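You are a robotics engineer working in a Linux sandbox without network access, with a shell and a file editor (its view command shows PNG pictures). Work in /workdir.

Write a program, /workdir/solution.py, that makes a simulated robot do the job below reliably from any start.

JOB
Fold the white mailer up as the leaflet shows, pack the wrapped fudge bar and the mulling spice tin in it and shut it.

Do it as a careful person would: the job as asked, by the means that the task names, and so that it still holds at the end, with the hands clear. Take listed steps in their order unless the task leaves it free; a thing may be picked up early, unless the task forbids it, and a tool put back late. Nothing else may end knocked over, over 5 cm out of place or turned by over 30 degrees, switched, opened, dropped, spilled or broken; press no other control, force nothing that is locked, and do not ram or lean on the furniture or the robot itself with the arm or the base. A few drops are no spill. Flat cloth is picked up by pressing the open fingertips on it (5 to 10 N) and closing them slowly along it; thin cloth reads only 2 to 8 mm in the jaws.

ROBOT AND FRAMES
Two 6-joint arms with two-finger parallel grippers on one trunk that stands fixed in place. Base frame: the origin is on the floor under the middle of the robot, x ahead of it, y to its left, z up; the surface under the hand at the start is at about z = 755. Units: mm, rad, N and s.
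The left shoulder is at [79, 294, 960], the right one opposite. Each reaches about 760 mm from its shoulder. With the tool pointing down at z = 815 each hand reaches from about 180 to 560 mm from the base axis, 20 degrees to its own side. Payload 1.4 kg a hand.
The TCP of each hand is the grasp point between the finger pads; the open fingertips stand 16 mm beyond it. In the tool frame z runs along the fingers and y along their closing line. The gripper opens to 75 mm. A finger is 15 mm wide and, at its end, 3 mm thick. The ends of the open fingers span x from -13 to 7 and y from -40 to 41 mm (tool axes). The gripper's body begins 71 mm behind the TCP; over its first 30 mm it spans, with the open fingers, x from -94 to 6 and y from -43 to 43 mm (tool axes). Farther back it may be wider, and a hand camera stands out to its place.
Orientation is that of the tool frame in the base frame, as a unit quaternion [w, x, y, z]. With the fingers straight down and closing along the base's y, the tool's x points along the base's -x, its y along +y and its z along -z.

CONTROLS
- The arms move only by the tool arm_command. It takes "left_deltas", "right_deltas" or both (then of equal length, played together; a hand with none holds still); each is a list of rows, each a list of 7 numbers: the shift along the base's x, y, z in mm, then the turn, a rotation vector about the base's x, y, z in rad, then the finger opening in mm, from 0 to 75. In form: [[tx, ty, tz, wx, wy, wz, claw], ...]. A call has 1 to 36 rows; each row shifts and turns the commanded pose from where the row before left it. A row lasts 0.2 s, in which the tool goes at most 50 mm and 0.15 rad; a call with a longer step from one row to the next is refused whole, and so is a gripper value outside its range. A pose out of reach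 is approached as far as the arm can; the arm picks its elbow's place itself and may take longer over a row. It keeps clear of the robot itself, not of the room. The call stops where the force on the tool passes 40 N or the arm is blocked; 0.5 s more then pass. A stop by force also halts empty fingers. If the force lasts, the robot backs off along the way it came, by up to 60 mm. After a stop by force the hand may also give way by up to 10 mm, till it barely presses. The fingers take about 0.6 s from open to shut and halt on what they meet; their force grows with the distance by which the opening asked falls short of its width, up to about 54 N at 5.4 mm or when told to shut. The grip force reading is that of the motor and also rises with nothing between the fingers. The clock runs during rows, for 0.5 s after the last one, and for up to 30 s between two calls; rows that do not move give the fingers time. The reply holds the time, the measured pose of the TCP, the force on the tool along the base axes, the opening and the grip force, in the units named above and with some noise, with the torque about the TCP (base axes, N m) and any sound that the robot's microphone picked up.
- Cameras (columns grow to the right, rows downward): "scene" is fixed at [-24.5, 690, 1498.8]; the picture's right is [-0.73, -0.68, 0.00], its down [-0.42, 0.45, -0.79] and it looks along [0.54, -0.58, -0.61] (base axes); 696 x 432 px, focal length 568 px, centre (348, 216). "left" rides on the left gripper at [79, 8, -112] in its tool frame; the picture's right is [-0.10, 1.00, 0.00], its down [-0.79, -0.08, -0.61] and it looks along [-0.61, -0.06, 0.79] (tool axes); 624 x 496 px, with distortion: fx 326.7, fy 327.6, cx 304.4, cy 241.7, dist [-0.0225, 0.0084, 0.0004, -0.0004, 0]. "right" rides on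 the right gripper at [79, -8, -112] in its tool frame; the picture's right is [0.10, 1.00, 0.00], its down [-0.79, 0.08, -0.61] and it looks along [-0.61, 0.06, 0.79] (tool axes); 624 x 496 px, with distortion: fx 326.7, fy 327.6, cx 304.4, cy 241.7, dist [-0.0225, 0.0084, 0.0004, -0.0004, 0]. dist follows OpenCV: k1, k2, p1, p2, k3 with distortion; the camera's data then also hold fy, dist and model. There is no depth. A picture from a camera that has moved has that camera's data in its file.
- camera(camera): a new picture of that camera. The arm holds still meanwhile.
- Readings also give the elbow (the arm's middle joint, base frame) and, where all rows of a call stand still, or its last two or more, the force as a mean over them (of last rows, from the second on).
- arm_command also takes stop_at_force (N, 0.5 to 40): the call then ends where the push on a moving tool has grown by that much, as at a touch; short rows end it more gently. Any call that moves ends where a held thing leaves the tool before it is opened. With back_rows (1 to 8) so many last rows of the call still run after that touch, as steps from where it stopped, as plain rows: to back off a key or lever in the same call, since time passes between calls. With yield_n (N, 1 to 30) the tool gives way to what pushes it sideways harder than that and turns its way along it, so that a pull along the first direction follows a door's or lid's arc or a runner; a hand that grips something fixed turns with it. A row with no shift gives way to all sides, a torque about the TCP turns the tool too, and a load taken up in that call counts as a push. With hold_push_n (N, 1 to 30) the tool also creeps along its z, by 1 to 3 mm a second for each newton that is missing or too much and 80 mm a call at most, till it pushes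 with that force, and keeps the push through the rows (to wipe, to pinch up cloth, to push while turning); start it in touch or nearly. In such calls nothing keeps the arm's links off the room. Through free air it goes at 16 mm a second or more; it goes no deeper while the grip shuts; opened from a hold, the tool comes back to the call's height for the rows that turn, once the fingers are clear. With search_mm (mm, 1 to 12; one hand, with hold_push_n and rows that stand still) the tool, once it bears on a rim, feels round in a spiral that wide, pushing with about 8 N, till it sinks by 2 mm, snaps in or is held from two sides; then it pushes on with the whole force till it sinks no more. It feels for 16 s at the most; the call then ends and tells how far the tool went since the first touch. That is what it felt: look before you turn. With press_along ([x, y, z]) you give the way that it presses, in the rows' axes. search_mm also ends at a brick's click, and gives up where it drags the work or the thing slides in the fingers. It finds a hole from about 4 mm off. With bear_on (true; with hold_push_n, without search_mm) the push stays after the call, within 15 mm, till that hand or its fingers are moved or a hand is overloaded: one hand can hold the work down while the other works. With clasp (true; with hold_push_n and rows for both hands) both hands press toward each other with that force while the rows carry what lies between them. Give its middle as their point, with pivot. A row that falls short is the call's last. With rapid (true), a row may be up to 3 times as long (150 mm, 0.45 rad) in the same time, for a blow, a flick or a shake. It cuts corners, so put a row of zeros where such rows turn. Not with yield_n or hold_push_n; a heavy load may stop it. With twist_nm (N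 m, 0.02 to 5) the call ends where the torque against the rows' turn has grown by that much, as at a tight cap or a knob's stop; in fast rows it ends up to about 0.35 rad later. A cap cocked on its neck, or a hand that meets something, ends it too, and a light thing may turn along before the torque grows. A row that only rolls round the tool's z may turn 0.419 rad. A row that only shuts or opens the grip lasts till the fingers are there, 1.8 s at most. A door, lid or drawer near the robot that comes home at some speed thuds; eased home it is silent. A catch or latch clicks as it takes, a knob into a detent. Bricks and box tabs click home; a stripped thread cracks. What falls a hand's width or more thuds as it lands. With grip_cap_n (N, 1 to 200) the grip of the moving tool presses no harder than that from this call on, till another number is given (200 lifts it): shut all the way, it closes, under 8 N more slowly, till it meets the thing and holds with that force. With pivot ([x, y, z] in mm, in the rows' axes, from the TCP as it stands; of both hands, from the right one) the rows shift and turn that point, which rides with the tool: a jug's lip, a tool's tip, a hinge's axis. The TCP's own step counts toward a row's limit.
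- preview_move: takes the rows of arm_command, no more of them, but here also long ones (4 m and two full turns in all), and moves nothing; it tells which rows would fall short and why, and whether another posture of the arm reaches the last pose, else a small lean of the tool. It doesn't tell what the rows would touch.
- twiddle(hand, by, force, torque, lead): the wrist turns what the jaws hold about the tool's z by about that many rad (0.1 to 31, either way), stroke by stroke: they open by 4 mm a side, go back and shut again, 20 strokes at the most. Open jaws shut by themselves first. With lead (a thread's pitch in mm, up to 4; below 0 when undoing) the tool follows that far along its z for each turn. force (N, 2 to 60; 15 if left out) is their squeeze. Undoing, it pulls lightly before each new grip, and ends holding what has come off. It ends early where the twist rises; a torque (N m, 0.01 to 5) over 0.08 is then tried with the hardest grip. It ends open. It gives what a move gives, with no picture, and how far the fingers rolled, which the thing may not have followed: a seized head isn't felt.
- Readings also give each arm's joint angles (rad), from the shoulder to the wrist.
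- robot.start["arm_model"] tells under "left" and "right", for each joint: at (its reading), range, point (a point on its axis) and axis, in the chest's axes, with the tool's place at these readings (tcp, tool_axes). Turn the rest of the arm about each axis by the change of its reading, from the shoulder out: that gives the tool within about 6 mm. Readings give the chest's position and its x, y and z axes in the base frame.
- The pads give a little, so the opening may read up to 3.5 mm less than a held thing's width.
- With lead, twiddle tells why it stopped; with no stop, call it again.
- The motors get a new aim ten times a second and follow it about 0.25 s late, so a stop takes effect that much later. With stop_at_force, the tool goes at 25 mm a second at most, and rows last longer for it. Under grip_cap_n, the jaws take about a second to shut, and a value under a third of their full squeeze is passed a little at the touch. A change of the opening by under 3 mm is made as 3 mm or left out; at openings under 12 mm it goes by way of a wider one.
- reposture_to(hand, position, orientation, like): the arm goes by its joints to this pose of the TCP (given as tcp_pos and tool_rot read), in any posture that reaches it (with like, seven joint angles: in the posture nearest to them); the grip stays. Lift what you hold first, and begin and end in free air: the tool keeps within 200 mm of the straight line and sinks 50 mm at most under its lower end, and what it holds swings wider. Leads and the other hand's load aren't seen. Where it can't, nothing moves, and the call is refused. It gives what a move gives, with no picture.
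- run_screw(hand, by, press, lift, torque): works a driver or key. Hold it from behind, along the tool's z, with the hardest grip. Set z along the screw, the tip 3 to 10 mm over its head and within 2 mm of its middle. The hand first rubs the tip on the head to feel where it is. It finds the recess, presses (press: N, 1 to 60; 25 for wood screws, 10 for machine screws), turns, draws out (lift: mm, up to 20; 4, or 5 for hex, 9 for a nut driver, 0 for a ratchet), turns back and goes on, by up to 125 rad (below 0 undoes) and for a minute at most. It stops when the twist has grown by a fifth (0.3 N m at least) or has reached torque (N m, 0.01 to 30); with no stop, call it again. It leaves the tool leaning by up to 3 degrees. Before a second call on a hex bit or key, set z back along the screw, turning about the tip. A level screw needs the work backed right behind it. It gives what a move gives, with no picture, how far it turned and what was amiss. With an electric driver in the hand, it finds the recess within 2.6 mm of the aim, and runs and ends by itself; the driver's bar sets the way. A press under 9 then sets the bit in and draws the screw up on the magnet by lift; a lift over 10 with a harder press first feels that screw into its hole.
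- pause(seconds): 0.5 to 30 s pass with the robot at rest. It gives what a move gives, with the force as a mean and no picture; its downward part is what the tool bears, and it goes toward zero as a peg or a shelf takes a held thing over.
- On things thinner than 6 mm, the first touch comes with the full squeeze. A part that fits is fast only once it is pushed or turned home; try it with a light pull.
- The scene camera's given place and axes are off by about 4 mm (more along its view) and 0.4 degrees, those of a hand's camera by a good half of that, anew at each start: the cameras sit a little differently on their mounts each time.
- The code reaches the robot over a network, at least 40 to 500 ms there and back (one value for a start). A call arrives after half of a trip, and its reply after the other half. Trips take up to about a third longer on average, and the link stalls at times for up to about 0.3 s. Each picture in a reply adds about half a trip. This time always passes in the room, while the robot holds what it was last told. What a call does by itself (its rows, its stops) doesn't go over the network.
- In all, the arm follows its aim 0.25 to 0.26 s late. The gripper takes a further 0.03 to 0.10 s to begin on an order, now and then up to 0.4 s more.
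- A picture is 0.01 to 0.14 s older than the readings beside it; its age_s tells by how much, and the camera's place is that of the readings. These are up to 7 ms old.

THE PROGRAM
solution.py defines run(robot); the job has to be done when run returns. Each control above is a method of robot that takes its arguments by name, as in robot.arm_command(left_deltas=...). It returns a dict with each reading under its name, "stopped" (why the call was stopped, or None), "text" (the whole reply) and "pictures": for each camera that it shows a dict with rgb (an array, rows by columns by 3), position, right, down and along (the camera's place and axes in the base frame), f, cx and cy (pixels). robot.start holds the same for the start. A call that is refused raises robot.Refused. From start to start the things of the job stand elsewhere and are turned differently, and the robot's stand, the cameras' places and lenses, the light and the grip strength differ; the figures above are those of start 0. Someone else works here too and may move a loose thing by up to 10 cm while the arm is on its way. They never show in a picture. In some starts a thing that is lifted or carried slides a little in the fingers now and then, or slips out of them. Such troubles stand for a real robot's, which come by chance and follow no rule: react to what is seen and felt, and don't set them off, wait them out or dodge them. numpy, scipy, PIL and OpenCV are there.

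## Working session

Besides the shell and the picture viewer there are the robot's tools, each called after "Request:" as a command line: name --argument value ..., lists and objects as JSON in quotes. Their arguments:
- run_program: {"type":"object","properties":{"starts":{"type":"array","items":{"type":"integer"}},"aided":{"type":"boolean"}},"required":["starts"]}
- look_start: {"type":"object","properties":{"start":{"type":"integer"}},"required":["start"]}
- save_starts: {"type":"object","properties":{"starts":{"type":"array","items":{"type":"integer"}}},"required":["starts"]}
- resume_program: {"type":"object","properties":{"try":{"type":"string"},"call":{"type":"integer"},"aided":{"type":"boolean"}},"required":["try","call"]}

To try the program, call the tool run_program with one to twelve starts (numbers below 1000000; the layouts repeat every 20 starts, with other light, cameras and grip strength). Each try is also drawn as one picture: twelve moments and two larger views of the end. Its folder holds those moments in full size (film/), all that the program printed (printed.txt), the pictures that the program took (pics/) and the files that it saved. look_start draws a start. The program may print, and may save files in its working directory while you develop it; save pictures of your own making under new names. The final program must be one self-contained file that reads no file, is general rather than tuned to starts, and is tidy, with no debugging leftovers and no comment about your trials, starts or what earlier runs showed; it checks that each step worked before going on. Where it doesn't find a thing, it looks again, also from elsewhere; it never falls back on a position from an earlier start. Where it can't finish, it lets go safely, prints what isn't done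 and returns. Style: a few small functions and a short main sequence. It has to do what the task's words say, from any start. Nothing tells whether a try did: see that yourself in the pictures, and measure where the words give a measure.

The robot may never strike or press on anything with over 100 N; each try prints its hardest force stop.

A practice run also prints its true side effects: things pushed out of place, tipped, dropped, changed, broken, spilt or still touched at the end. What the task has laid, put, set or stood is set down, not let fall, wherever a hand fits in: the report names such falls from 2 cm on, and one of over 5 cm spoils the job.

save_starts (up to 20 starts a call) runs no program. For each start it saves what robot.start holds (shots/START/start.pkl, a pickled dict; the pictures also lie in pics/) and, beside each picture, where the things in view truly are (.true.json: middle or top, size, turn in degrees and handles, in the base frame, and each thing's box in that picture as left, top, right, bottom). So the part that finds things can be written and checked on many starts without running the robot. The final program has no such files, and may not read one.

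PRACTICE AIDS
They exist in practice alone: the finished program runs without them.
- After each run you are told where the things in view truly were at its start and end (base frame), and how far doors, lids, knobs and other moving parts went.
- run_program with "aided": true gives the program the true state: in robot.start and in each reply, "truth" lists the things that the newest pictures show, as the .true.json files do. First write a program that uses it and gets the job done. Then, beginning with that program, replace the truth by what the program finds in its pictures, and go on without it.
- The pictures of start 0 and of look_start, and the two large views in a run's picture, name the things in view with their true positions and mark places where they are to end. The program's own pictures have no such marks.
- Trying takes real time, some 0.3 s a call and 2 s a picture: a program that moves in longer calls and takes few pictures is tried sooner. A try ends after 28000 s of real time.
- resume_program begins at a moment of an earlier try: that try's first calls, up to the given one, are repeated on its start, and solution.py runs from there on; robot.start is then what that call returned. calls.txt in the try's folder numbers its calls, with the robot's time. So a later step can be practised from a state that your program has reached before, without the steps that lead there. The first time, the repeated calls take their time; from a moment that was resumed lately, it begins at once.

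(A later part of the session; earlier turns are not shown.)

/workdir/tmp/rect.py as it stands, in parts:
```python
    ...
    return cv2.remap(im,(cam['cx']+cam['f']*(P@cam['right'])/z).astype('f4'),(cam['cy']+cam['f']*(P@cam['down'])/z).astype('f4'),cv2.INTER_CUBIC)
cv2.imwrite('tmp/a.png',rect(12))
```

View /workdir/runs/002_start1/film.png

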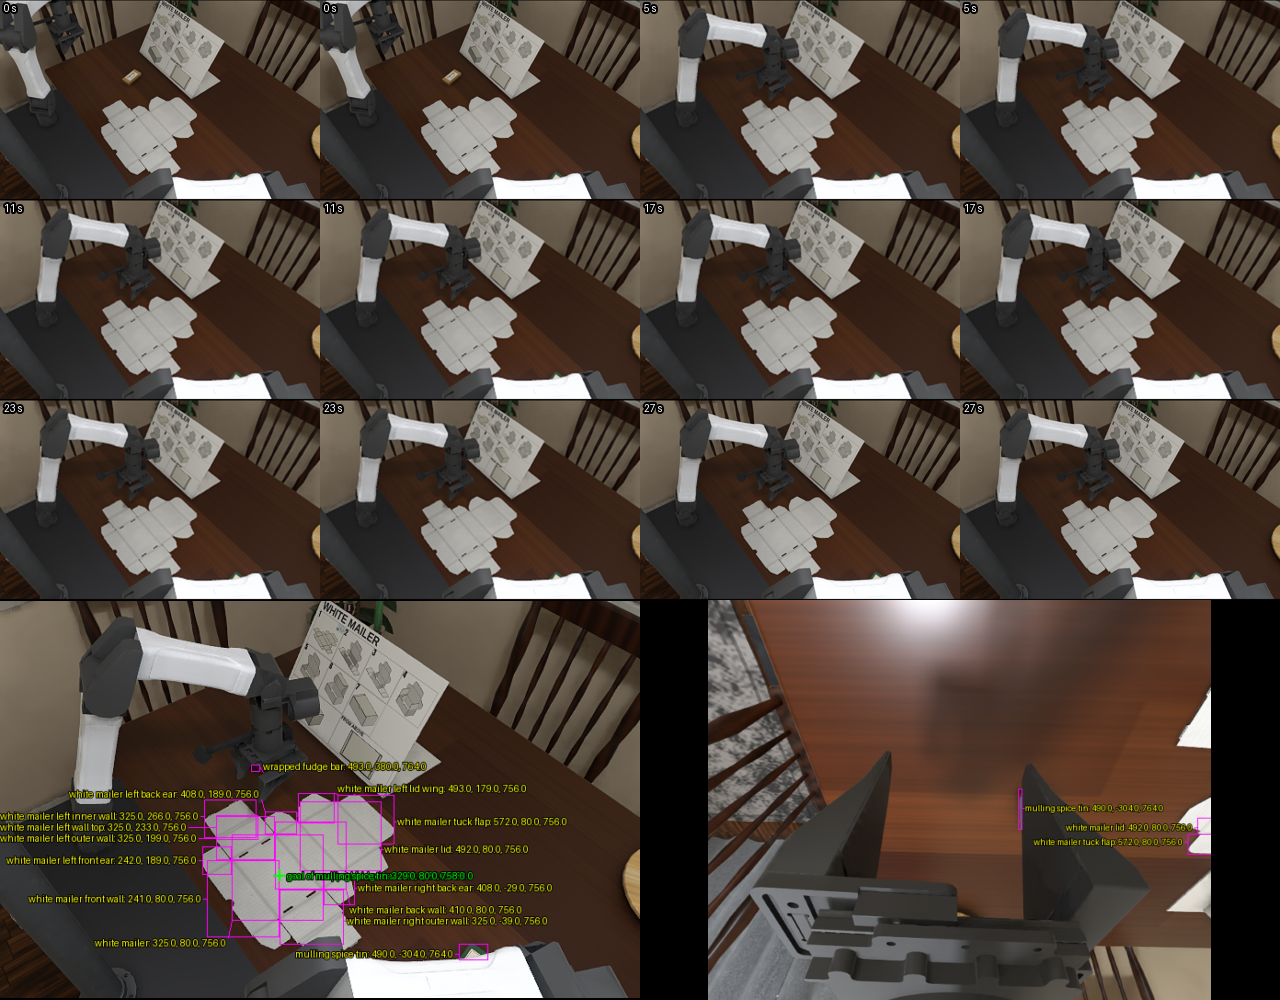

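```bash
cd /workdir; cat > dev.py <<'E'
"""Development helpers (not part of the final program)."""
import numpy as np, pickle, cv2
from scipy.spatial.transform import Rotation as Rot
from scipy.optimize import least_squares
A=np.array
SIDES=('left','right')
def rv(v): return Rot.from_rotvec(v).as_matrix()
def logm(R): return Rot.from_matrix(R).as_rotvec()
def qmat(q): return Rot.from_quat([q[1],q[2],q[3],q[0]]).as_matrix()
def unit(v): v=A(v,float); return v/np.linalg.norm(v)
def frame(z,x):
    z=unit(z); x=unit(A(x,float)-z*np.dot(x,z)); return np.column_stack([x,np.cross(z,x),z])
def rx(d): return rv([np.radians(d),0,0])
def ry(d): return rv([0,np.radians(d),0])
def rz(d): return rv([0,0,np.radians(d)])
DOWN=np.diag([-1.,1,-1])
J=[0,1,3,4,5,6]
class Kin:
    def __init__(s,m,chest=(0,0,960)):
        s.at=A(m['at'])[J]; s.rng=A(m['range'])[J]; s.pt=A(m['point'])[J]+chest; s.ax=A([unit(a) for a in A(m['axis'])[J]])
        s.tcp=A(m['tcp'])+chest; s.R=Rot.from_matrix(A(m['tool_axes']).T).as_matrix()
    def chain(s,q):
        R=np.eye(3); t=np.zeros(3); pts=[]; axs=[]
        for i,Ri in enumerate(Rot.from_rotvec(s.ax*(q-s.at)[:,None]).as_matrix()):
            pts.append(R@s.pt[i]+t); axs.append(R@s.ax[i])
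            t=t+R@(s.pt[i]-Ri@s.pt[i]); R=R@Ri
        return R@s.tcp+t,R@s.R,A(pts),A(axs)
    def fk(s,q): return s.chain(q)[:2]
    def jac(s,q):
        p,R,pts,axs=s.chain(q); return np.vstack([np.cross(axs,p-pts).T,axs.T])
    def ik(s,p,R,q0=None):
        q=(s.at if q0 is None else q0).copy(); W=A([1,1,1,200,200,200.])
        for _ in range(60):
            pp,RR,pts,axs=s.chain(q); e=np.r_[p-pp,logm(R@RR.T)]*W
            if np.abs(e).max()<.01: break
            Jm=np.vstack([np.cross(axs,pp-pts).T,axs.T])*W[:,None]
            d=np.linalg.solve(Jm.T@Jm+30*np.eye(6),Jm.T@e); d*=min(1,.3/np.abs(d).max())
            q=np.clip(q+d,s.rng[:,0],s.rng[:,1])
        return q,np.linalg.norm(e)
class Bot:
    def __init__(s,robot,state=None):
        s.robot=robot; s.r=robot.start; s.log=[]; s.n=0
        s.cmd={h:[A(s.r[h+'_tcp_pos'],float),qmat(s.r[h+'_tool_rot']),s.r[h+'_width']] for h in SIDES}
    def pose(s,h): return A(s.r[h+'_tcp_pos'],float),qmat(s.r[h+'_tool_rot'])
    def rows(s,h,path,step,turn):
        p,R,w=s.cmd[h]; out=[]
        for (p1,R1,w1) in path:
            p1=p if p1 is None else A(p1,float); R1=R if R1 is None else R1; w1=w if w1 is None else w1
            d=p1-p; a=logm(R1@R.T); n=int(max(1,np.ceil(np.linalg.norm(d)/step),np.ceil(np.linalg.norm(a)/turn)))
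            out+=[[*(d/n),*(a/n),w1]]*n; p,R,w=p1,R1,w1
        s.cmd[h]=[p,R,w]; return out
    def go(s,left=None,right=None,step=30,turn=.13,**kw):
        rows={h:s.rows(h,p if isinstance(p,list) else [p],step,turn) for h,p in zip(SIDES,(left,right)) if p is not None}
        n=max(map(len,rows.values()))
        for h in rows: rows[h]+=[[0,0,0,0,0,0,rows[h][-1][6]]]*(n-len(rows[h]))
        for i in range(0,n,36):
            s.r=s.robot.arm_command(**{h+'_deltas':[[float(x) for x in r] for r in rows[h][i:i+36]] for h in rows},**kw)
            if s.r['stopped']:
                print('STOPPED',s.r['stopped'])
                for h in rows: s.cmd[h][:2]=s.pose(h)
                break
        return s.r
    def look(s,cam,tag=''):
        r=s.robot.camera(camera=cam); pic=r['pictures'][cam]
        s.log.append(dict(tag=tag,cam=cam,pic=pic,r={k:v for k,v in s.r.items() if k not in('pictures','truth')},truth=r.get('truth'),cmd={h:list(c) for h,c in s.cmd.items()}))
        return pic
    def save(s): pickle.dump(s.log,open('log.pkl','wb'))
E
cat > tmp/t.py <<'E'
import sys; sys.path.insert(0,'/workdir')
from dev import *
d=pickle.load(open('shots/1/start.pkl','rb'))
K={h:Kin(d['arm_model'][h]) for h in SIDES}
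np.set_printoptions(precision=2,suppress=True,linewidth=200)
k=K['left']
p,R,pts,axs=k.chain(A([0,0,np.pi/2,0,np.pi/2,0.]))
print(p,R,pts,axs,sep='\n')
c=A([325,80,755.])
for h,sg in (('left',1),('right',-1)):
  for name,p,R in [('a',c+[-120,0,200],DOWN),('b',c+[-100,0,120],DOWN),('c',c+[0,sg*150,170],rz(-sg*90)@DOWN),('d',c+[0,sg*120,150],rz(-sg*60)@DOWN),('e',c+[50,sg*100,200],rz(-sg*60)@ry(25)@DOWN),('f',c+[0,sg*150,100],rz(-sg*90)@ry(-30)@DOWN),('g',c+[0,0,200],ry(25)@DOWN),('h',c+[0,sg*100,170],rx(-sg*30)@DOWN)]:
    print(h,name,*K[h].ik(p,R))
E
python3 tmp/t.py; ls -la runs/002_start1 pics
```

```text
[ 565.22  299.98 1239.96]
[[ 0.  0.  1.]
 [-0.  1. -0.]
 [-1. -0.  0.]]
[[  60.    300.    919.1 ]
 [  79.99  299.96  960.  ]
 [  80.01  299.96 1224.03]
 [ 325.    299.99 1283.96]
 [ 398.96  299.95 1323.43]
 [ 434.3   299.98 1283.92]]
[[ 0.  0. -1.]
 [ 0.  1.  0.]
 [ 0.  1.  0.]
 [ 0.  1.  0.]
 [ 0. -0.  1.]
 [-1.  0. -0.]]
left a [0.86 0.07 1.85 1.22 1.57 0.86] 0.0017418641032786754
left b [0.81 0.2  2.03 0.91 1.57 0.81] 0.0012037553547514842
left c [ 0.41  0.09  1.95  1.1   1.57 -1.16] 0.0012552544680823714
left d [ 0.45  0.22  1.89  1.04  1.57 -0.6 ] 0.002680793745839534
left e [ 0.53  0.79  0.97  1.54  1.78 -0.48] 73.92791429464707
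left f [ 0.09  0.09  2.25  0.74  1.05 -1.46] 7.815464943086167e-05
left g [0.53 0.83 0.88 1.54 1.36 0.49] 86.78728894868738
left h [0.12 0.18 1.95 0.95 1.05 0.14] 0.0008016293095329832
right a [1.11 0.62 1.11 1.41 1.57 1.11] 0.0006915911253227552
right b [1.07 0.68 1.33 1.13 1.57 1.07] 0.0001463644791314402
right c [ 0.8   0.43  1.51  1.19  1.57 -0.77] 0.0001789297651189613
right d [ 0.8   0.58  1.38  1.19  1.57 -0.24] 0.0010097493340884502
right e [ 0.79  1.2   0.09  1.54  1.68 -0.24] 159.9005352806149
right f [ 0.61  0.23  2.1   0.49  1.15 -0.89] 0.002603525129222217
right g [0.79 1.2  0.16 1.54 1.26 0.76] 115.03424441294604
right h [0.57 0.32 1.78 0.74 1.14 0.63] 0.00017649953606716754
pics:
total 8
drwxr-xr-x 2 agent agent 4096 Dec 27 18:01 .
drwxr-xr-x 7 agent agent 4096 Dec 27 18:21 ..

runs/002_start1:
total 1060
drwxr-xr-x 4 agent agent    4096 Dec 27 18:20 .
drwxr-xr-x 3 agent agent    4096 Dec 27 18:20 ..
-rw-r--r-- 1 agent agent     572 Jan  1  1970 calls.txt
drwxr-xr-x 2 agent agent    4096 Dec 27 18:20 film
-rw-r--r-- 1 agent agent 1052196 Jan  1  1970 film.png
drwxr-xr-x 2 agent agent    4096 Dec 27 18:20 pics
-rw-r--r-- 1 agent agent    5801 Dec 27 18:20 printed.txt
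-rw-r--r-- 1 agent agent    1271 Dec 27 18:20 solution.py
```

```bash
cd /workdir; cat > solution.py <<'E'
import sys; sys.path.insert(0,'/workdir')
from dev import *
def run(robot):
    b=Bot(robot); c=A([325,80,755.])
    home={h:tuple(b.cmd[h]) for h in SIDES}
    for h,sg in (('left',1),('right',-1)):
        for name,p,R in [('a',c+[-60,0,200],DOWN),('b',c+[-70,0,110],DOWN),('b2',c+[100,0,110],DOWN),('c',c+[0,sg*100,170],rz(-sg*90)@DOWN),('d',c+[0,sg*110,60],rz(-sg*90)@DOWN),('f',c+[0,sg*120,60],rz(-sg*90)@ry(-30)@DOWN),('h',c+[0,sg*60,60],rx(-sg*30)@DOWN),('i',c+[0,sg*60,50],rx(-sg*55)@DOWN),('j',c+[0,sg*60,50],DOWN),('k',c+[0,sg*60,50],rz(sg*40)@DOWN),('l',c+[100,sg*60,50],ry(-30)@DOWN)]:
            b.go(**{h:(p,R,75)}); b.look(h,name)
        b.go(**{h:(c+[0,sg*60,200],DOWN,75)})
        b.go(**{h:home[h]})
    b.go(left=(A([350,100,930]),DOWN,75),right=(A([350,-170,930]),rz(90)@ry(-45)@DOWN,0))
    b.look('right','grip_side_open')
    b.go(left=(None,None,0)); b.go(left=(None,None,0));b.look('right','grip_side_shut'); b.look('left','shut')
    b.go(left=(None,rz(-90)@DOWN,0)); b.look('right','grip_back_shut')
    b.go(left=(None,None,40)); b.go(left=(None,None,40)); b.look('right','grip_back_40'); b.look('left','w40'); b.look('scene')
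    b.save()
E
```

```text
(no output)
```

Request:
run_program --starts '[1]'

```text
start 1: the program ran to its end; ended at 84 s after 61 calls; force stops 0; side effects: none; picture: runs/003_start1/film.png
truly, at the start (base frame, mm): white mailer middle [325.0, 80.0, 756.0], turned -90.0 degrees; wrapped fudge bar middle [493.0, 380.0, 764.0], turned 13.0 degrees; white mailer inside top [329.0, 80.0, 758.0], turned -90.0 degrees; mulling spice tin middle [490.0, -304.0, 764.0], turned -168.0 degrees; white mailer left inner wall middle [325.0, 266.0, 756.0], turned to 0.0 degrees (shut 90.0, open 0.0); white mailer left wall top middle [325.0, 233.0, 756.0], turned to 0.0 degrees (shut 90.0, open 0.0); white mailer right inner wall middle [325.0, -106.0, 756.0], turned to 0.0 degrees (shut 90.0, open 0.0); white mailer left front ear middle [242.0, 189.0, 756.0], turned to -0.0 degrees (shut 90.0, open 0.0); white mailer left outer wall middle [325.0, 199.0, 756.0], turned to -0.0 degrees (shut 90.0, open 0.0); white mailer right wall top middle [325.0, -73.0, 756.0], turned to 0.0 degrees (shut 90.0, open 0.0); white mailer left back ear middle [408.0, 189.0, 756.0], turned to 0.0 degrees (shut 90.0, open 0.0); white mailer right outer wall middle [325.0, -39.0, 756.0], turned to -0.0 degrees (shut 90.0, open 0.0)
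truly, at the end (base frame, mm): white mailer middle [325.0, 80.0, 756.0], turned -90.0 degrees; wrapped fudge bar middle [493.0, 380.0, 764.0], turned 13.0 degrees; white mailer inside top [329.0, 80.0, 758.0], turned -90.0 degrees; mulling spice tin middle [490.0, -304.0, 764.0], turned -168.0 degrees; white mailer back wall middle [410.0, 80.0, 756.0], turned to -0.0 degrees (shut 90.0, open 0.0); white mailer right inner wall middle [325.0, -106.0, 756.0], turned to 0.0 degrees (shut 90.0, open 0.0); white mailer left outer wall middle [325.0, 199.0, 756.0], turned to -0.0 degrees (shut 90.0, open 0.0); white mailer left back ear middle [408.0, 189.0, 756.0], turned to 0.0 degrees (shut 90.0, open 0.0); white mailer front wall middle [241.0, 80.0, 756.0], turned to 0.0 degrees (shut 90.0, open 0.0); white mailer right wall top middle [325.0, -73.0, 756.0], turned to 0.0 degrees (shut 90.0, open 0.0); white mailer left wall top middle [325.0, 233.0, 756.0], turned to 0.0 degrees (shut 90.0, open 0.0); white mailer left front ear middle [242.0, 189.0, 756.0], turned to -0.0 degrees (shut 90.0, open 0.0); white mailer lid middle [492.0, 80.0, 756.0], turned to -0.0 degrees (shut 90.0, open 0.0); white mailer right back ear middle [408.0, -29.0, 756.0], turned to 0.0 degrees (shut 90.0, open 0.0); white mailer right outer wall middle [325.0, -39.0, 756.0], turned to -0.0 degrees (shut 90.0, open 0.0); white mailer left lid wing middle [493.0, 179.0, 756.0], turned to 0.0 degrees (shut 90.0, open 0.0)
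truly, parts that move: white mailer left inner wall turns from 90 (shut) to 0 (open) degrees: 0 at the start, 0 to 0 on the way, 0 at the end; white mailer left wall top turns from 90 (shut) to 0 (open) degrees: 0 at the start, 0 to 0 on the way, 0 at the end; white mailer right inner wall turns from 90 (shut) to 0 (open) degrees: 0 at the start, 0 to 0 on the way, 0 at the end; white mailer left front ear turns from 90 (shut) to 0 (open) degrees: -0 at the start, -0 to -0 on the way, -0 at the end; white mailer left outer wall turns from 90 (shut) to 0 (open) degrees: -0 at the start, -0 to -0 on the way, -0 at the end; white mailer right wall top turns from 90 (shut) to 0 (open) degrees: 0 at the start, 0 to 0 on the way, 0 at the end; white mailer left back ear turns from 90 (shut) to 0 (open) degrees: 0 at the start, 0 to 0 on the way, 0 at the end; white mailer right outer wall turns from 90 (shut) to 0 (open) degrees: -0 at the start, -0 to -0 on the way, -0 at the end
```

```bash
cd /workdir; ls runs/* | tail -12
```

```text
pics
printed.txt
solution.py

runs/003_start1:
calls.txt
film
film.png
log.pkl
pics
printed.txt
solution.py
```

```bash
cd /workdir; cat > sheet.py <<'E'
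import sys,pickle,cv2,numpy as np,glob
def sheet(ims,cols=4,w=480,out='tmp/a.png'):
    ts=[]
    for tag,im in ims:
        h=int(w*496/624); t=np.zeros((h,w,3),np.uint8); f=min(w/im.shape[1],h/im.shape[0])
        r=cv2.resize(im,None,fx=f,fy=f,interpolation=cv2.INTER_AREA if f<1 else cv2.INTER_CUBIC)[:h,:w]; t[:r.shape[0],:r.shape[1]]=r
        cv2.putText(t,tag,(4,16),0,.55,(0,255,255),1,cv2.LINE_AA); ts.append(t)
    while len(ts)%cols: ts.append(ts[0]*0)
    cv2.imwrite(out,np.vstack([np.hstack(ts[i:i+cols]) for i in range(0,len(ts),cols)]))
def load(n): return pickle.load(open(glob.glob(f'/workdir/runs/{int(n):03d}_*/log.pkl')[0],'rb'))
if __name__=='__main__':
    log=load(sys.argv[1]); idx=eval(sys.argv[2]) if len(sys.argv)>2 and sys.argv[2]!='all' else range(len(log))
    sheet([(f"{i} {log[i]['cam']} {log[i]['tag']}",log[i]['pic']['rgb'][...,::-1].copy()) for i in idx],*map(int,sys.argv[3:]))
E
python3 sheet.py 3 "range(11)" 4 400; cp tmp/a.png tmp/b.png; python3 sheet.py 3 "range(22,28)" 3 624
```

```text
(no output)
```

View /workdir/tmp/b.png

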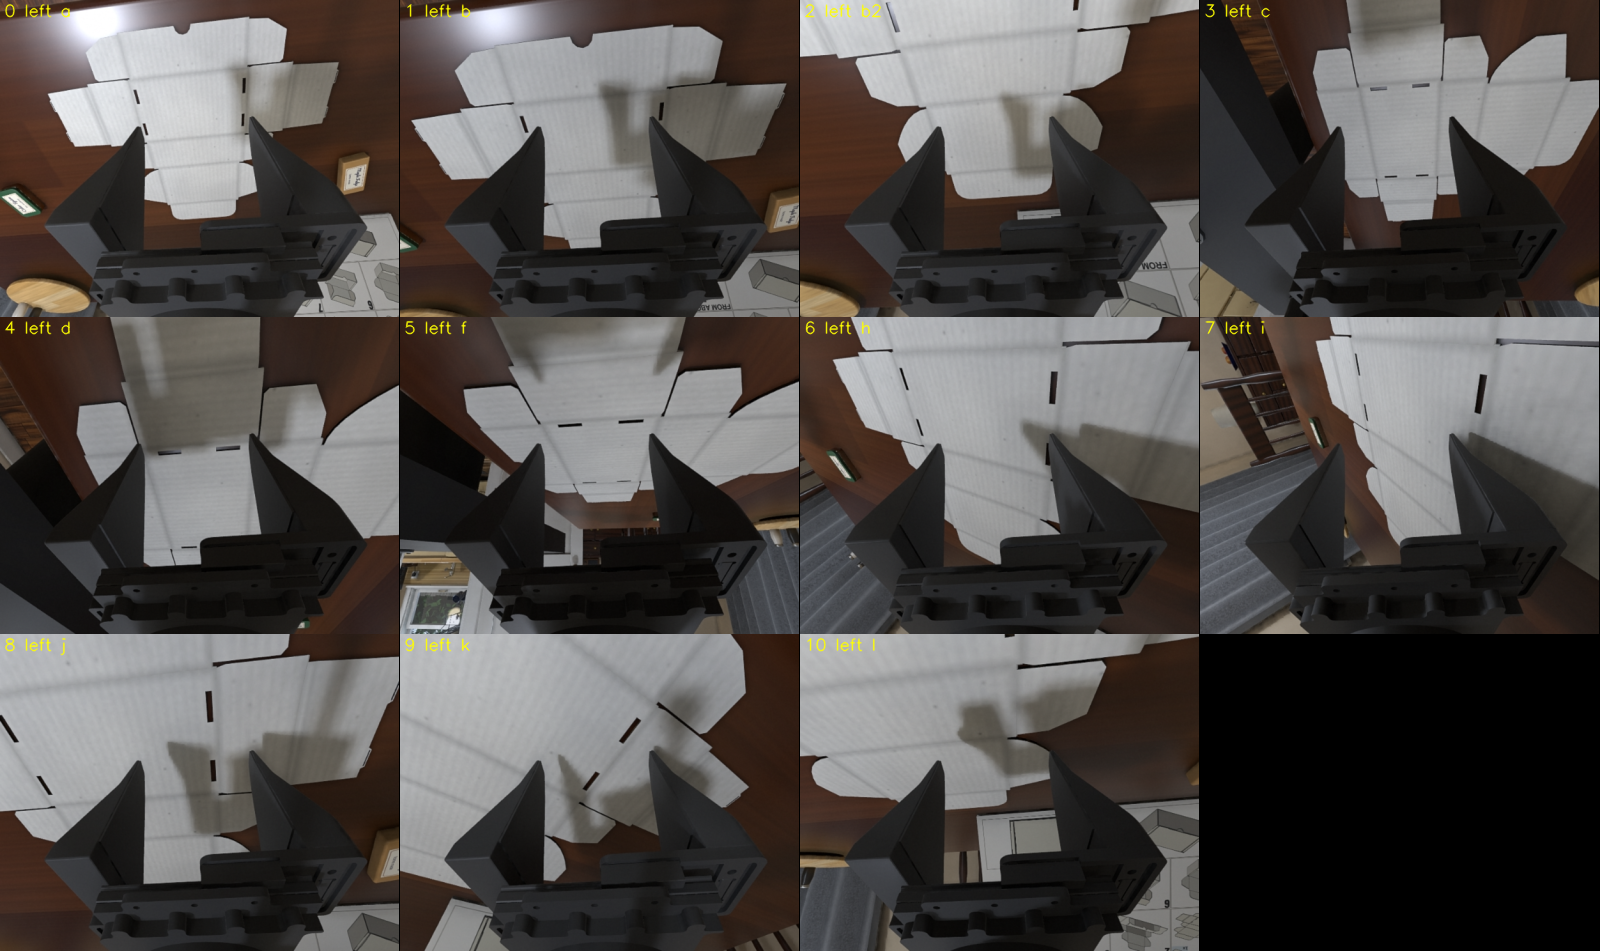

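View /workdir/tmp/a.png

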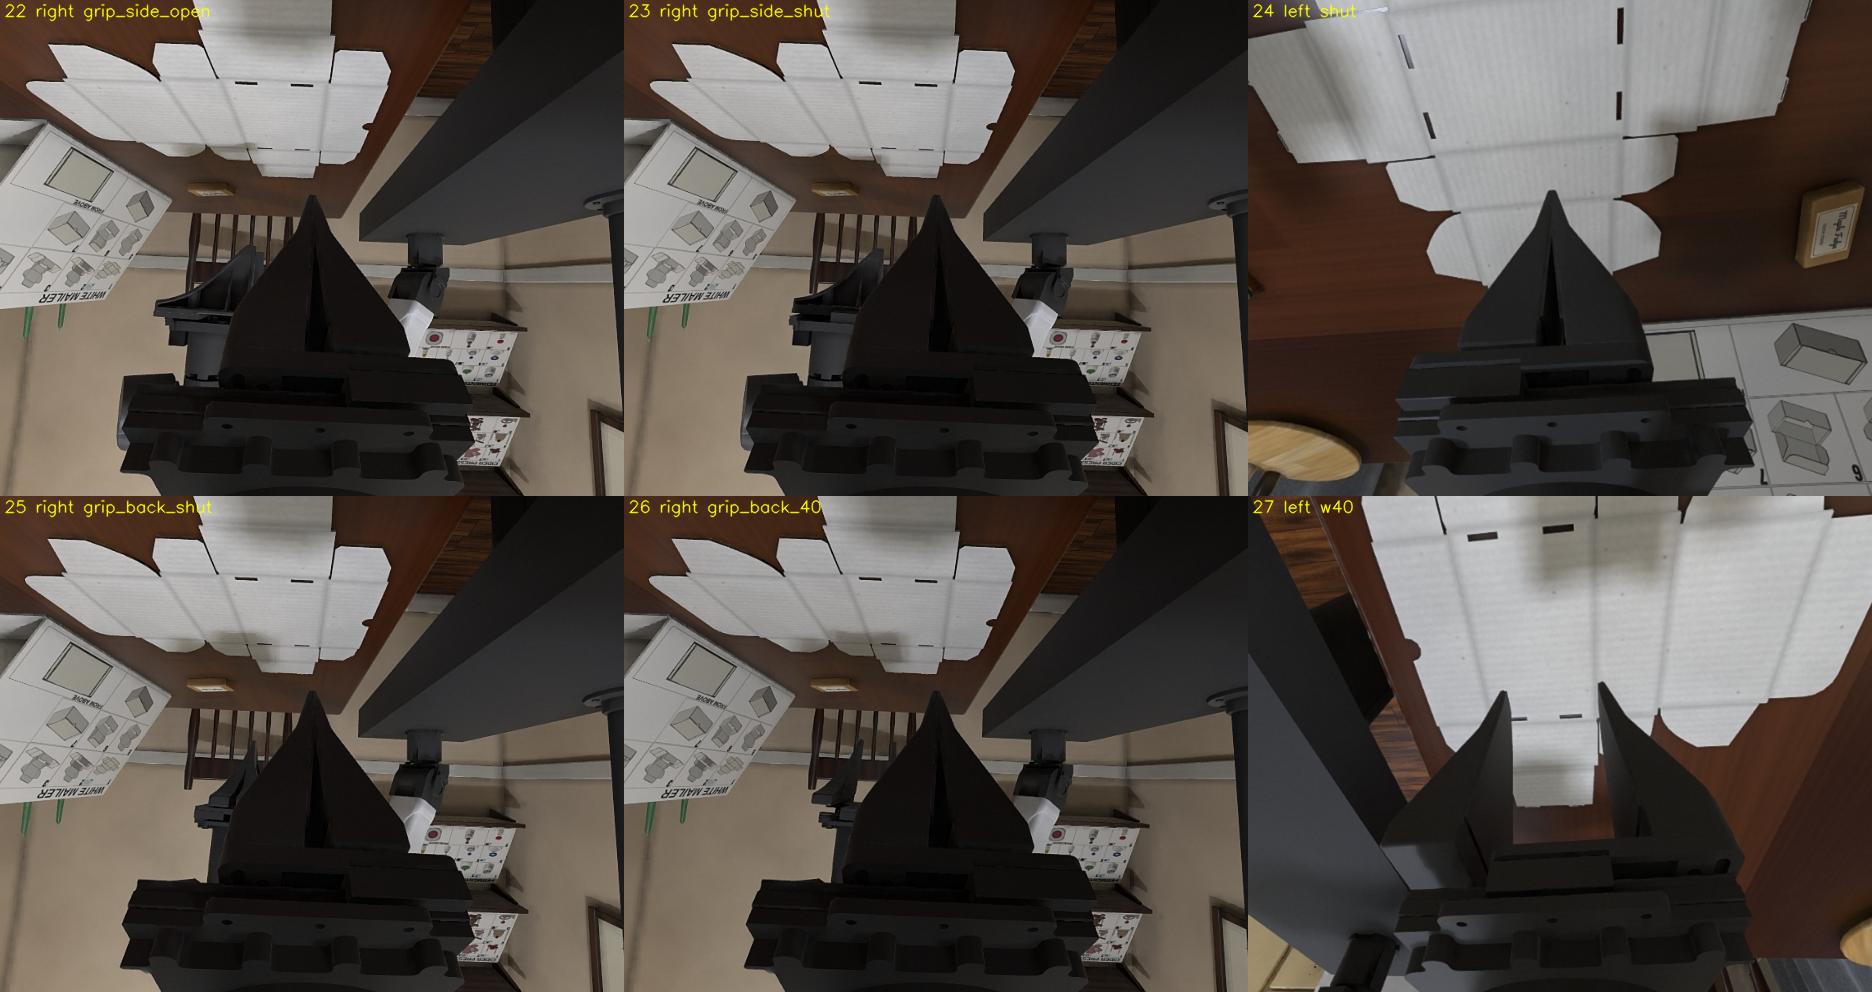

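```bash
cd /workdir; cat > vis.py <<'E'
from dev import *
from scipy.ndimage import map_coordinates
def camof(pic): return A(pic['position'],float),Rot.from_matrix(np.column_stack([pic['right'],pic['down'],pic['along']])).as_matrix()
def proj(pic,c,R,P):
    q=(P-c)@R; x=q[...,0]/q[...,2]; y=q[...,1]/q[...,2]
    if 'dist' in pic:
        k1,k2,p1,p2,k3=pic['dist']; r=x*x+y*y; d=1+r*(k1+r*(k2+r*k3))
        x,y=x*d+2*p1*x*y+p2*(r+2*x*x),y*d+p1*(r+2*y*y)+2*p2*x*y
    return np.stack([pic['cx']+pic['f']*x,pic['cy']+pic.get('fy',pic['f'])*y],-1)
def rectify(pic,c,R,o,xr,yr,s,z=3):
    v,u=np.mgrid[0:int((xr[1]-xr[0])*s),0:int((yr[1]-yr[0])*s)]
    P=np.stack([xr[1]-v/s,yr[1]-u/s,np.full(u.shape,float(z))],-1)+o
    uv=proj(pic,c,R,P).astype('f4'); uv[((P-c)@R[:,2])<10]=-9
    return cv2.remap(pic['rgb'],uv[...,0],uv[...,1],cv2.INTER_CUBIC)
def fingermask(pic,h,w):
    pass
E
cat > tmp/t.py <<'E'
import sys; sys.path.insert(0,'/workdir')
from vis import *; from sheet import *
log=load(3); np.set_printoptions(precision=2,suppress=True,linewidth=200)
o=A([325,80,755.])
half=[(277,0),(277,54),(271,68),(257,74),(221,74),(221,79),(215,79),(196,131),(160,131),(135,111),(122,96),(117,86),(114,88),(113,112),(98,137),(60,137),(57,134),(57,88),(56,88),(56,151),(52,151),(49.5,218),(-49.5,218),(-52,151),(-56,151),(-56,88),(-57,88),(-57,134),(-60,137),(-98,137),(-113,112),(-114,88),(-116,88),(-116,10),(-106,0)]
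poly=A(half+[(x,-y) for x,y in half[::-1]],float)
slots=[A([(x0,y0),(x0+22,y0),(x0+22,y0+4.5),(x0,y0+4.5)],float) for x0 in(18,-40) for y0 in (80.5,-85)]
def samples():
    P=[];N=[]
    for k,pl in enumerate([poly]+slots):
        ar=np.sign(np.sum(pl[:,0]*np.roll(pl[:,1],-1)-pl[:,1]*np.roll(pl[:,0],-1)))*(1 if k==0 else -1)
        for a,b in zip(pl,np.roll(pl,-1,0)):
            L=np.linalg.norm(b-a)
            if L<4: continue
            t=(b-a)/L; n=int(max(1,L//3))
            for f in (np.arange(n)+.5)/n: P.append([*(a+f*(b-a)),3]); N.append([t[1]*ar,-t[0]*ar,0])
    return A(P)+o,A(N)
P,N=samples()
def gray(pic): return cv2.GaussianBlur(pic['rgb'].min(-1).astype('f4'),(0,0),.7)
masks={}
for h in SIDES:
    m=np.max([l['pic']['rgb'].max(-1) for l in log[:22] if l['cam']==h],0)
    masks[h]=cv2.dilate(cv2.morphologyEx((cv2.GaussianBlur(m,(0,0),1)<100).astype('u1'),cv2.MORPH_OPEN,np.ones((3,3))),np.ones((9,9)))
def fit(pic,c,R,mask):
    g=gray(pic)
    for rng in (40,30,20,12,6,4,3,3):
        uv=proj(pic,c,R,P); T=np.cross(N,[0,0,1]); t=proj(pic,c,R,P+T*.1)-uv; n=np.stack([t[:,1],-t[:,0]],1); n/=np.linalg.norm(n,axis=1)[:,None]
        n*=np.sign(np.sum(n*(proj(pic,c,R,P+N*.1)-uv),1))[:,None]
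        ok=(uv[:,0]>4)&(uv[:,0]<619)&(uv[:,1]>4)&(uv[:,1]<491)&((P-c)@R[:,2]>30)
        s=np.arange(-rng,rng+.1,.5); S=uv[:,None]+n[:,None]*s[None,:,None]
        I=map_coordinates(g,[S[...,1],S[...,0]],order=1,mode='nearest'); G=(I[:,:-2]-I[:,2:])
        M=map_coordinates(mask,[S[...,1],S[...,0]],order=0,mode='constant',cval=1)[:,1:-1]; G=G*(M==0)
        k=np.clip(np.argmax(G*(1-.5*np.abs(s[1:-1])/rng),1),1,G.shape[1]-2); i=np.arange(len(P)); a,b,d=G[i,k-1],G[i,k],G[i,k+1]
        off=s[1:-1][k]+.5*np.clip(.5*(a-d)/np.minimum(a-2*b+d,-1e-6),-1,1); ok&=b>12
        tg=uv+n*off[:,None]
        def res(x): return np.sum((proj(pic,c+x[:3],rv(x[3:]/200)@R,P[ok])-tg[ok])*n[ok],1)
        r=least_squares(lambda x:np.r_[res(x),x*.01],np.zeros(6),loss='cauchy',f_scale=max(.6,rng/6)); c=c+r.x[:3]; R=rv(r.x[3:]/200)@R
    return c,R,ok.sum(),np.median(np.abs(res(np.zeros(6))))
out=[];ims=[]
for l in log[:22]:
    pic=l['pic']; c0,R0=camof(pic); c,R,n,e=fit(pic,c0,R0,masks[l['cam']])
    p,Rt=A(l['r'][l['cam']+'_tcp_pos']),qmat(l['r'][l['cam']+'_tool_rot']); D=R@R0.T
    print(l['cam'],l['tag'],n,'%.2f'%e,'dcam',c-c0,'dtcp',c+D@(p-c0)-p,'rot',np.degrees(logm(D)),'tool',np.degrees(Rt.T@logm(D)),'cmd-read',l['cmd'][l['cam']][0]-p)
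    out.append((c,R))
pickle.dump(out,open('tmp/poses3.pkl','wb'))
s=4
acc=[]
for l,(c,R) in zip(log[:22],out):
    pic=l['pic']; im=rectify(pic,c,R,o,(-125,285),(-230,230),s).astype('f4')
    m=rectify(dict(pic,rgb=(1-masks[l['cam']])*255),c,R,o,(-125,285),(-230,230),s)>250
    v,u=np.mgrid[0:im.shape[0],0:im.shape[1]]; d=np.linalg.norm(np.stack([285-v/s,230-u/s,0*u],-1)+o-c,axis=-1)
    w=m*((c[2]-755)/d**2*200)**8
    acc=[im*w[...,None],w] if not acc else [acc[0]+im*w[...,None],acc[1]+w]
im=(acc[0]/(acc[1][...,None]+1e-20)).astype('u1')[...,::-1].copy()
cv2.imwrite('tmp/mosaic.png',im)
for pl in [poly]+slots: cv2.polylines(im,[(np.stack([(230-pl[:,1])*s,(285-pl[:,0])*s],1)*16).astype(int)],True,(0,255,0),1,cv2.LINE_AA,4)
cv2.imwrite('tmp/a.png',im[:,:1000])
E
python3 tmp/t.py
```

```text
left a 534 0.31 dcam [8.77 5.07 5.24] dtcp [5.31 6.07 2.78] rot [ 0.65  1.74 -0.21] tool [-0.65  1.74  0.21] cmd-read [ 3.1 -2.6 -1.4]
left b 382 0.31 dcam [9.02 6.55 5.06] dtcp [5.44 7.61 2.45] rot [ 0.7   1.82 -0.22] tool [-0.7   1.82  0.22] cmd-read [-2.2  1.  -5.1]
left b2 316 0.41 dcam [9.8  5.58 5.71] dtcp [5.78 4.78 2.93] rot [-0.07  2.01 -0.48] tool [0.07 2.01 0.47] cmd-read [ 1.4  0.8 -3.9]
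left c 522 0.33 dcam [3.66 3.05 0.05] dtcp [-0.42  2.52  0.79] rot [-0.28  2.02 -0.12] tool [ 2.02 -0.27  0.12] cmd-read [-1.1 -0.3  0.5]
left d 260 0.47 dcam [2.79 2.2  0.59] dtcp [-1.29  1.78  1.21] rot [-0.24  1.86 -0.34] tool [ 1.86 -0.24  0.34] cmd-read [-1.8  1.3 -4. ]
left f 470 0.37 dcam [0.78 1.44 1.47] dtcp [-1.79  0.82  3.26] rot [-0.7   1.62 -0.44] tool [ 1.64 -0.69 -0.4 ] cmd-read [ 0.6 -0.6  0.7]
left h 338 0.27 dcam [7.46 6.01 4.76] dtcp [4.77 4.98 3.14] rot [-0.4   1.48 -0.27] tool [ 0.4   1.41 -0.51] cmd-read [ 0.4 -1.  -2.4]
left i 338 0.23 dcam [7.5  4.54 4.99] dtcp [5.96 3.54 4.48] rot [-0.71  1.2  -0.2 ] tool [ 0.7   0.86 -0.86] cmd-read [-1.7 -0.5 -2.7]
left j 267 0.36 dcam [8.49 6.96 4.81] dtcp [5.08 6.48 2.43] rot [-0.06  1.73 -0.26] tool [0.06 1.73 0.25] cmd-read [ 1.4 -1.7 -2.1]
left k 260 0.35 dcam [7.52 8.   4.64] dtcp [3.59 7.55 2.22] rot [-0.13  2.06 -0.17] tool [-1.21  1.67  0.18] cmd-read [1.3 0.1 1.7]
left l 207 0.33 dcam [4.5  8.6  4.77] dtcp [2.2  6.67 0.1 ] rot [ 0.35  2.13 -1.05] tool [0.2  2.13 1.1 ] cmd-read [ 0.7 -1.3  0.2]
right a 574 0.30 dcam [-5.34  8.23 -0.18] dtcp [-3.09  4.59  1.17] rot [ 1.3  -0.84 -4.43] tool [-1.3  -0.88  4.42] cmd-read [ 0.1  2.7 -3.2]
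right b 401 0.32 dcam [-5.28  6.93 -1.42] dtcp [-3.09  3.07 -0.13] rot [ 1.22 -0.8  -4.48] tool [-1.23 -0.85  4.47] cmd-read [-1.9 -0.1 -3.1]
right b2 319 0.30 dcam [ 0.21 14.04 13.2 ] dtcp [ 9.03 16.79 20.06] rot [ 4.78 -4.42 -4.37] tool [-4.9  -4.3   4.35] cmd-read [62.9  4.1 10.9]
right c 465 0.32 dcam [-13.19  -0.35  -1.79] dtcp [-5.48  3.02  0.41] rot [ 1.56 -0.64 -4.51] tool [ 0.62 -1.6   4.5 ] cmd-read [57.   1.6  3.4]
right d 261 0.35 dcam [-13.92  -0.52  -2.17] dtcp [-6.52  2.88  0.11] rot [ 1.59 -0.62 -4.25] tool [ 0.67 -1.59  4.25] cmd-read [57.9 -1.3 -3.1]
right f 415 0.29 dcam [-12.23  -0.83   1.42] dtcp [-5.7   0.74  4.26] rot [ 1.25  0.86 -3.34] tool [ 0.89 -1.26  3.33] cmd-read [59.2  2.6  2.9]
right h 373 0.32 dcam [-6.69  1.9   3.78] dtcp [-4.16 -1.08  3.96] rot [ 1.12  0.74 -3.41] tool [-1.1  -1.09  3.32] cmd-read [60.3  3.7 -0.9]
right i 445 0.25 dcam [-7.1  -1.63  6.38] dtcp [-5.37 -3.6   5.49] rot [ 1.01  1.84 -2.1 ] tool [-0.97 -0.68  2.72] cmd-read [56.8  0.9 -0.8]
right j 319 0.36 dcam [-4.48  4.69 -0.42] dtcp [-2.37  1.23  0.84] rot [ 1.44 -0.75 -4.46] tool [-1.42 -0.8   4.46] cmd-read [58.2  2.6 -1.6]
right k 198 0.17 dcam [-2.58  3.89  1.43] dtcp [-3.97  1.18  1.75] rot [ 1.11 -1.08 -4.35] tool [-1.53 -0.08  4.35] cmd-read [59.9  3.1  4.6]
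right l 288 0.32 dcam [-6.63  5.69  1.55] dtcp [-5.43  1.83  3.71] rot [ 3.39 -0.78 -3.27] tool [-1.29 -0.84  4.52] cmd-read [57.9 -0.8 -4.6]
```

View /workdir/tmp/a.png

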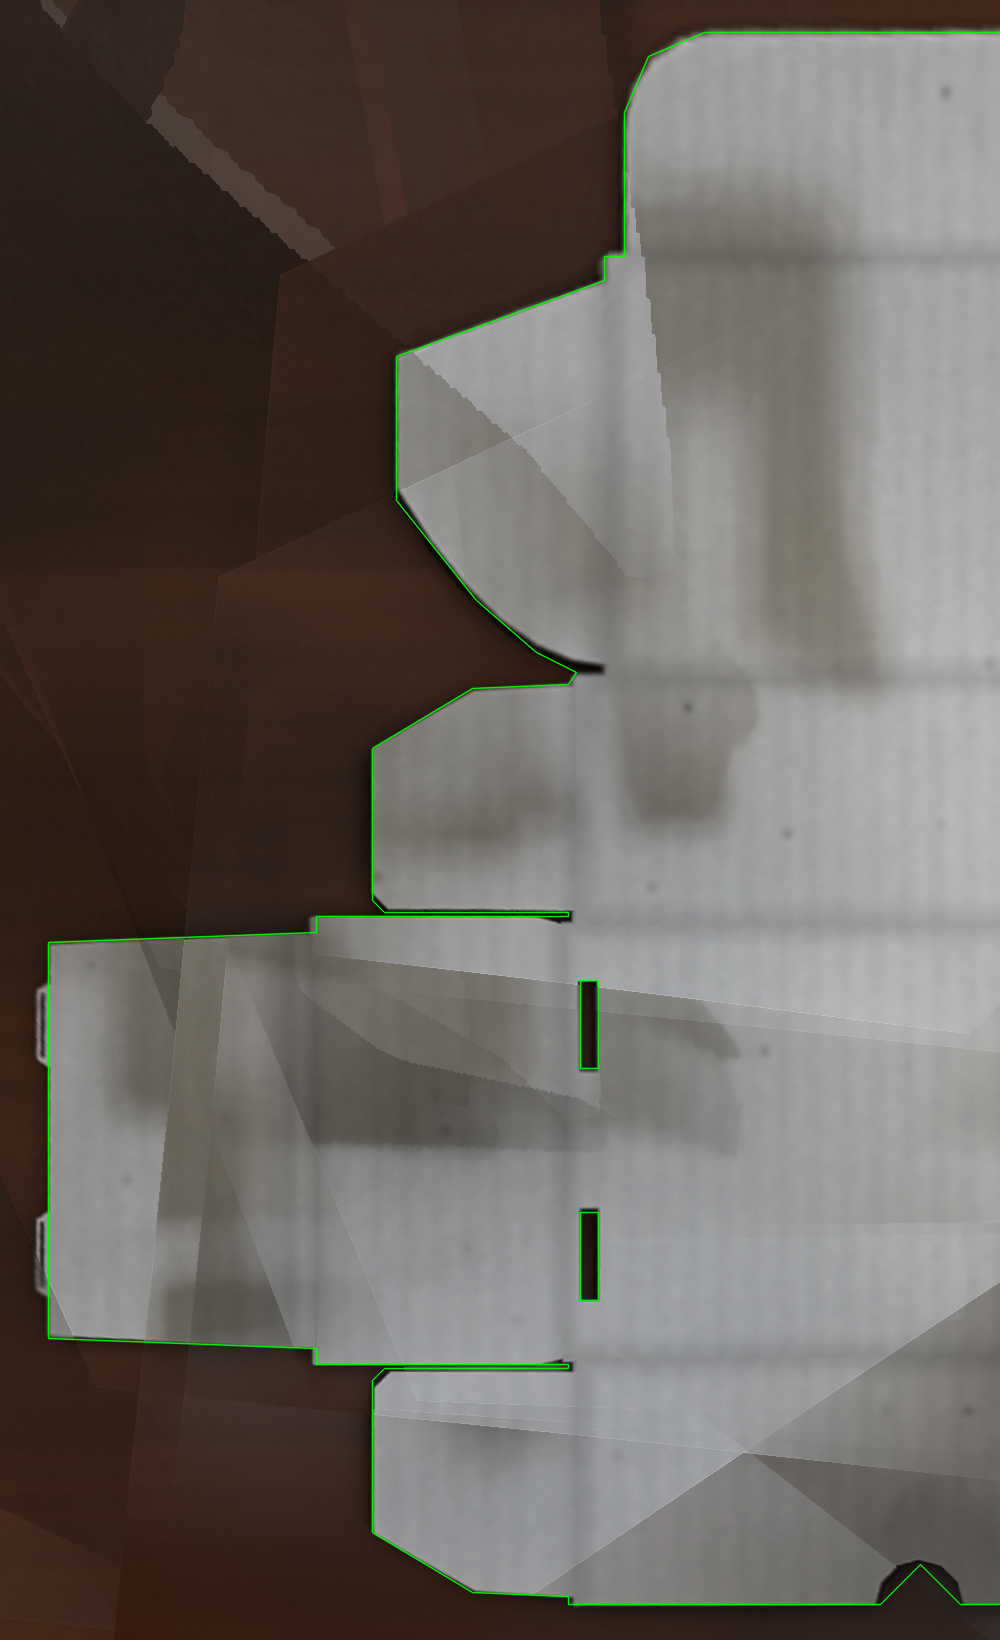

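```bash
cd /workdir; cat > tmp/t.py <<'E'
import sys; sys.path.insert(0,'/workdir')
from vis import *; from sheet import *
log=load(3); np.set_printoptions(precision=2,suppress=True,linewidth=200)
poses=pickle.load(open('tmp/poses3.pkl','rb'))
d=pickle.load(open('shots/1/start.pkl','rb'))
K={h:Kin(d['arm_model'][h]) for h in SIDES}
for h in SIDES:
    L=[(l,p) for l,p in zip(log,poses) if l['cam']==h and not(h=='right' and l['tag']=='b2')]
    k=K[h]
    for l,_ in L[:3]:
        q=A(l['r'][h+'_joint angles'])[J]; p,R=k.fk(q); p1,R1=A(l['r'][h+'_tcp_pos']),qmat(l['r'][h+'_tool_rot']); c0,R0=camof(l['pic'])
        print('fk-read',p-p1,np.degrees(logm(R@R1.T)),'cam in tool',R1.T@(c0-p1),np.degrees(logm(R1.T@R0)))
    def grav(q):
        p,R,pts,axs=k.chain(q)
        ms=[(1.2,(pts[1]+pts[2])/2,1),(1.0,(pts[2]+pts[3])/2,2),(.45,(pts[3]+pts[4])/2,3),(.4,pts[5],4),(.7,p+R@[-35,0,-100],5)]
        return A([sum(np.cross((c-pts[j])/1000,[0,0,-9.8*m])@axs[j] for m,c,i in ms if i>=j) for j in range(6)])
    def res(x,mode,show=False):
        out=[]
        for l,(c,R) in L:
            q=A(l['r'][h+'_joint angles'])[J]; p0,T0=k.fk(q); g=grav(q)
            dq=np.radians(x[:6]+(x[12:18]*g if mode else 0)); p1,T1=k.fk(q+dq); D=T1@T0.T
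            c0,R0=camof(l['pic']); cc=p1+D@(c0-p0)+T1@x[6:9]; RR=rv(T1@np.radians(x[9:12]))@D@R0
            E=R@RR.T; e=np.r_[c+E@(p1-cc)-p1,np.degrees(logm(E))*3]; out.append(e)
            if show: print(l['tag'],e[:3],e[3:]/3,g)
        return np.r_[np.ravel(out)/.5,x[:6]/3,x[6:9]/2,x[9:12]/.3,x[12:]/.5]
    for mode in (0,1):
        r=least_squares(res,np.zeros(18),args=(mode,)); print(h,mode,r.cost,r.x); res(r.x,mode,mode==1)
E
python3 tmp/t.py
```

```text
fk-read [0.02 0.05 0.4 ] [-0.06 -0.    0.12] cam in tool [  80.79    8.09 -111.59] [-28.42 -31.4   91.71]
fk-read [-0.03  0.42 -0.24] [ 0.01  0.13 -0.  ] cam in tool [  80.23    8.33 -111.24] [-28.36 -31.26  91.8 ]
fk-read [0.18 0.14 0.68] [ 0.01 -0.07 -0.06] cam in tool [  80.37    8.19 -111.66] [-28.54 -31.31  91.8 ]
left 0 138.34315375853097 [-1.29  0.64 -1.05  2.16 -0.87 -1.51 -4.61 -1.04 -0.59  0.08  0.01  0.04  0.    0.    0.    0.    0.    0.  ]
left 1 119.73620499266912 [-1.31  1.24 -0.89  2.18 -0.89 -1.55 -4.46 -1.08 -0.39  0.01 -0.02  0.04 -0.   -0.07 -0.06  0.47 -0.43 -0.16]
a [ 0.44  1.01 -0.37] [ 0.26 -0.15  0.05] [0.   6.88 5.08 0.03 0.04 0.  ]
b [ 0.16  2.85 -0.21] [ 0.24 -0.08  0.05] [ 0.    6.99  4.68  0.05  0.04 -0.  ]
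b2 [ 1.33 -3.19 -0.51] [ 0.07  0.34 -0.2 ] [ 0.   10.96  5.08  0.05  0.03 -0.  ]
c [ 1.16  1.27 -1.13] [-0.41  0.03  0.16] [ 0.    6.44  5.    0.05 -0.05  0.  ]
d [0.31 0.72 0.31] [-0.37 -0.16 -0.06] [ 0.    6.72  4.14  0.07 -0.06  0.  ]
f [0.04 0.51 0.02] [-0.09  0.27 -0.27] [ 0.    5.7   4.08  0.24  0.23 -0.  ]
h [0.19 0.41 0.72] [ 0.17  0.23 -0.09] [ 0.    7.06  3.99  0.24  0.3  -0.03]
i [-0.25 -1.29  1.65] [ 0.25  0.53 -0.5 ] [ 0.    7.3   3.07  0.19  0.48 -0.05]
j [1.11 1.34 0.26] [-0.   -0.2   0.02] [ 0.    7.85  4.16  0.05  0.03 -0.  ]
k [ 0.53 -0.16  0.38] [0.05 0.1  0.09] [0.   7.42 4.01 0.04 0.05 0.  ]
l [-0.61 -1.07 -0.1 ] [-0.62  0.01 -0.58] [ 0.    8.    4.6   0.74 -0.1  -0.  ]
fk-read [ 0.01 -0.11 -0.  ] [-0.02  0.01 -0.06] cam in tool [  78.58   -8.66 -111.5 ] [-30.66 -27.66  81.11]
fk-read [-0.15  0.26 -0.13] [-0.14  0.02 -0.06] cam in tool [  78.58   -8.84 -110.72] [-30.34 -27.8   81.09]
fk-read [0.05 0.29 0.08] [ 0.08 -0.04  0.02] cam in tool [  80.6    -8.78 -111.45] [-30.59 -27.74  81.12]
right 0 88.26575547282508 [ 0.61 -1.45  2.53 -2.58 -0.15  4.62 -1.27 -2.47 -1.82  0.07 -0.27  0.12  0.    0.    0.    0.    0.    0.  ]
right 1 57.081043019740605 [ 0.67 -2.44  2.49 -2.63 -0.1   4.68 -1.47 -2.62 -1.95 -0.   -0.16  0.16  0.    0.1   0.04 -0.1   1.1   0.39]
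a [-1.33 -0.09  0.75] [ 0.15 -0.07 -0.26] [ 0.   10.7   5.03  0.06  0.05 -0.  ]
b [-0.09  0.32 -0.55] [ 0.07 -0.04 -0.31] [ 0.   10.64  5.05  0.06  0.06 -0.  ]
c [-0.75 -0.46  0.89] [ 0.04  0.02 -0.34] [ 0.    8.59  5.05  0.03 -0.03 -0.  ]
d [-1.17  0.52 -0.81] [ 0.02  0.   -0.09] [ 0.    8.64  4.43  0.05 -0.03  0.  ]
f [0.03 0.35 0.43] [-0.22 -0.25  0.2 ] [ 0.    6.3   4.37  0.61  0.16 -0.  ]
h [ 0.26 -0.09  0.32] [-0.02 -0.25  0.21] [ 0.    7.65  4.31  0.6   0.24 -0.03]
i [ 0.59 -1.09 -1.33] [-0.01 -0.46  0.25] [ 0.    7.24  3.06  0.94  0.32 -0.05]
j [ 0.99 -0.28 -0.52] [ 0.21  0.16 -0.29] [ 0.    9.46  4.5   0.07  0.05 -0.  ]
k [-0.43  1.09 -0.36] [-0.01 -0.02 -0.18] [0.   8.84 4.31 0.07 0.06 0.  ]
l [ 0.11 -0.92  0.09] [-0.39 -0.02  0.13] [ 0.    9.54  4.9   0.59 -0.17 -0.  ]
```

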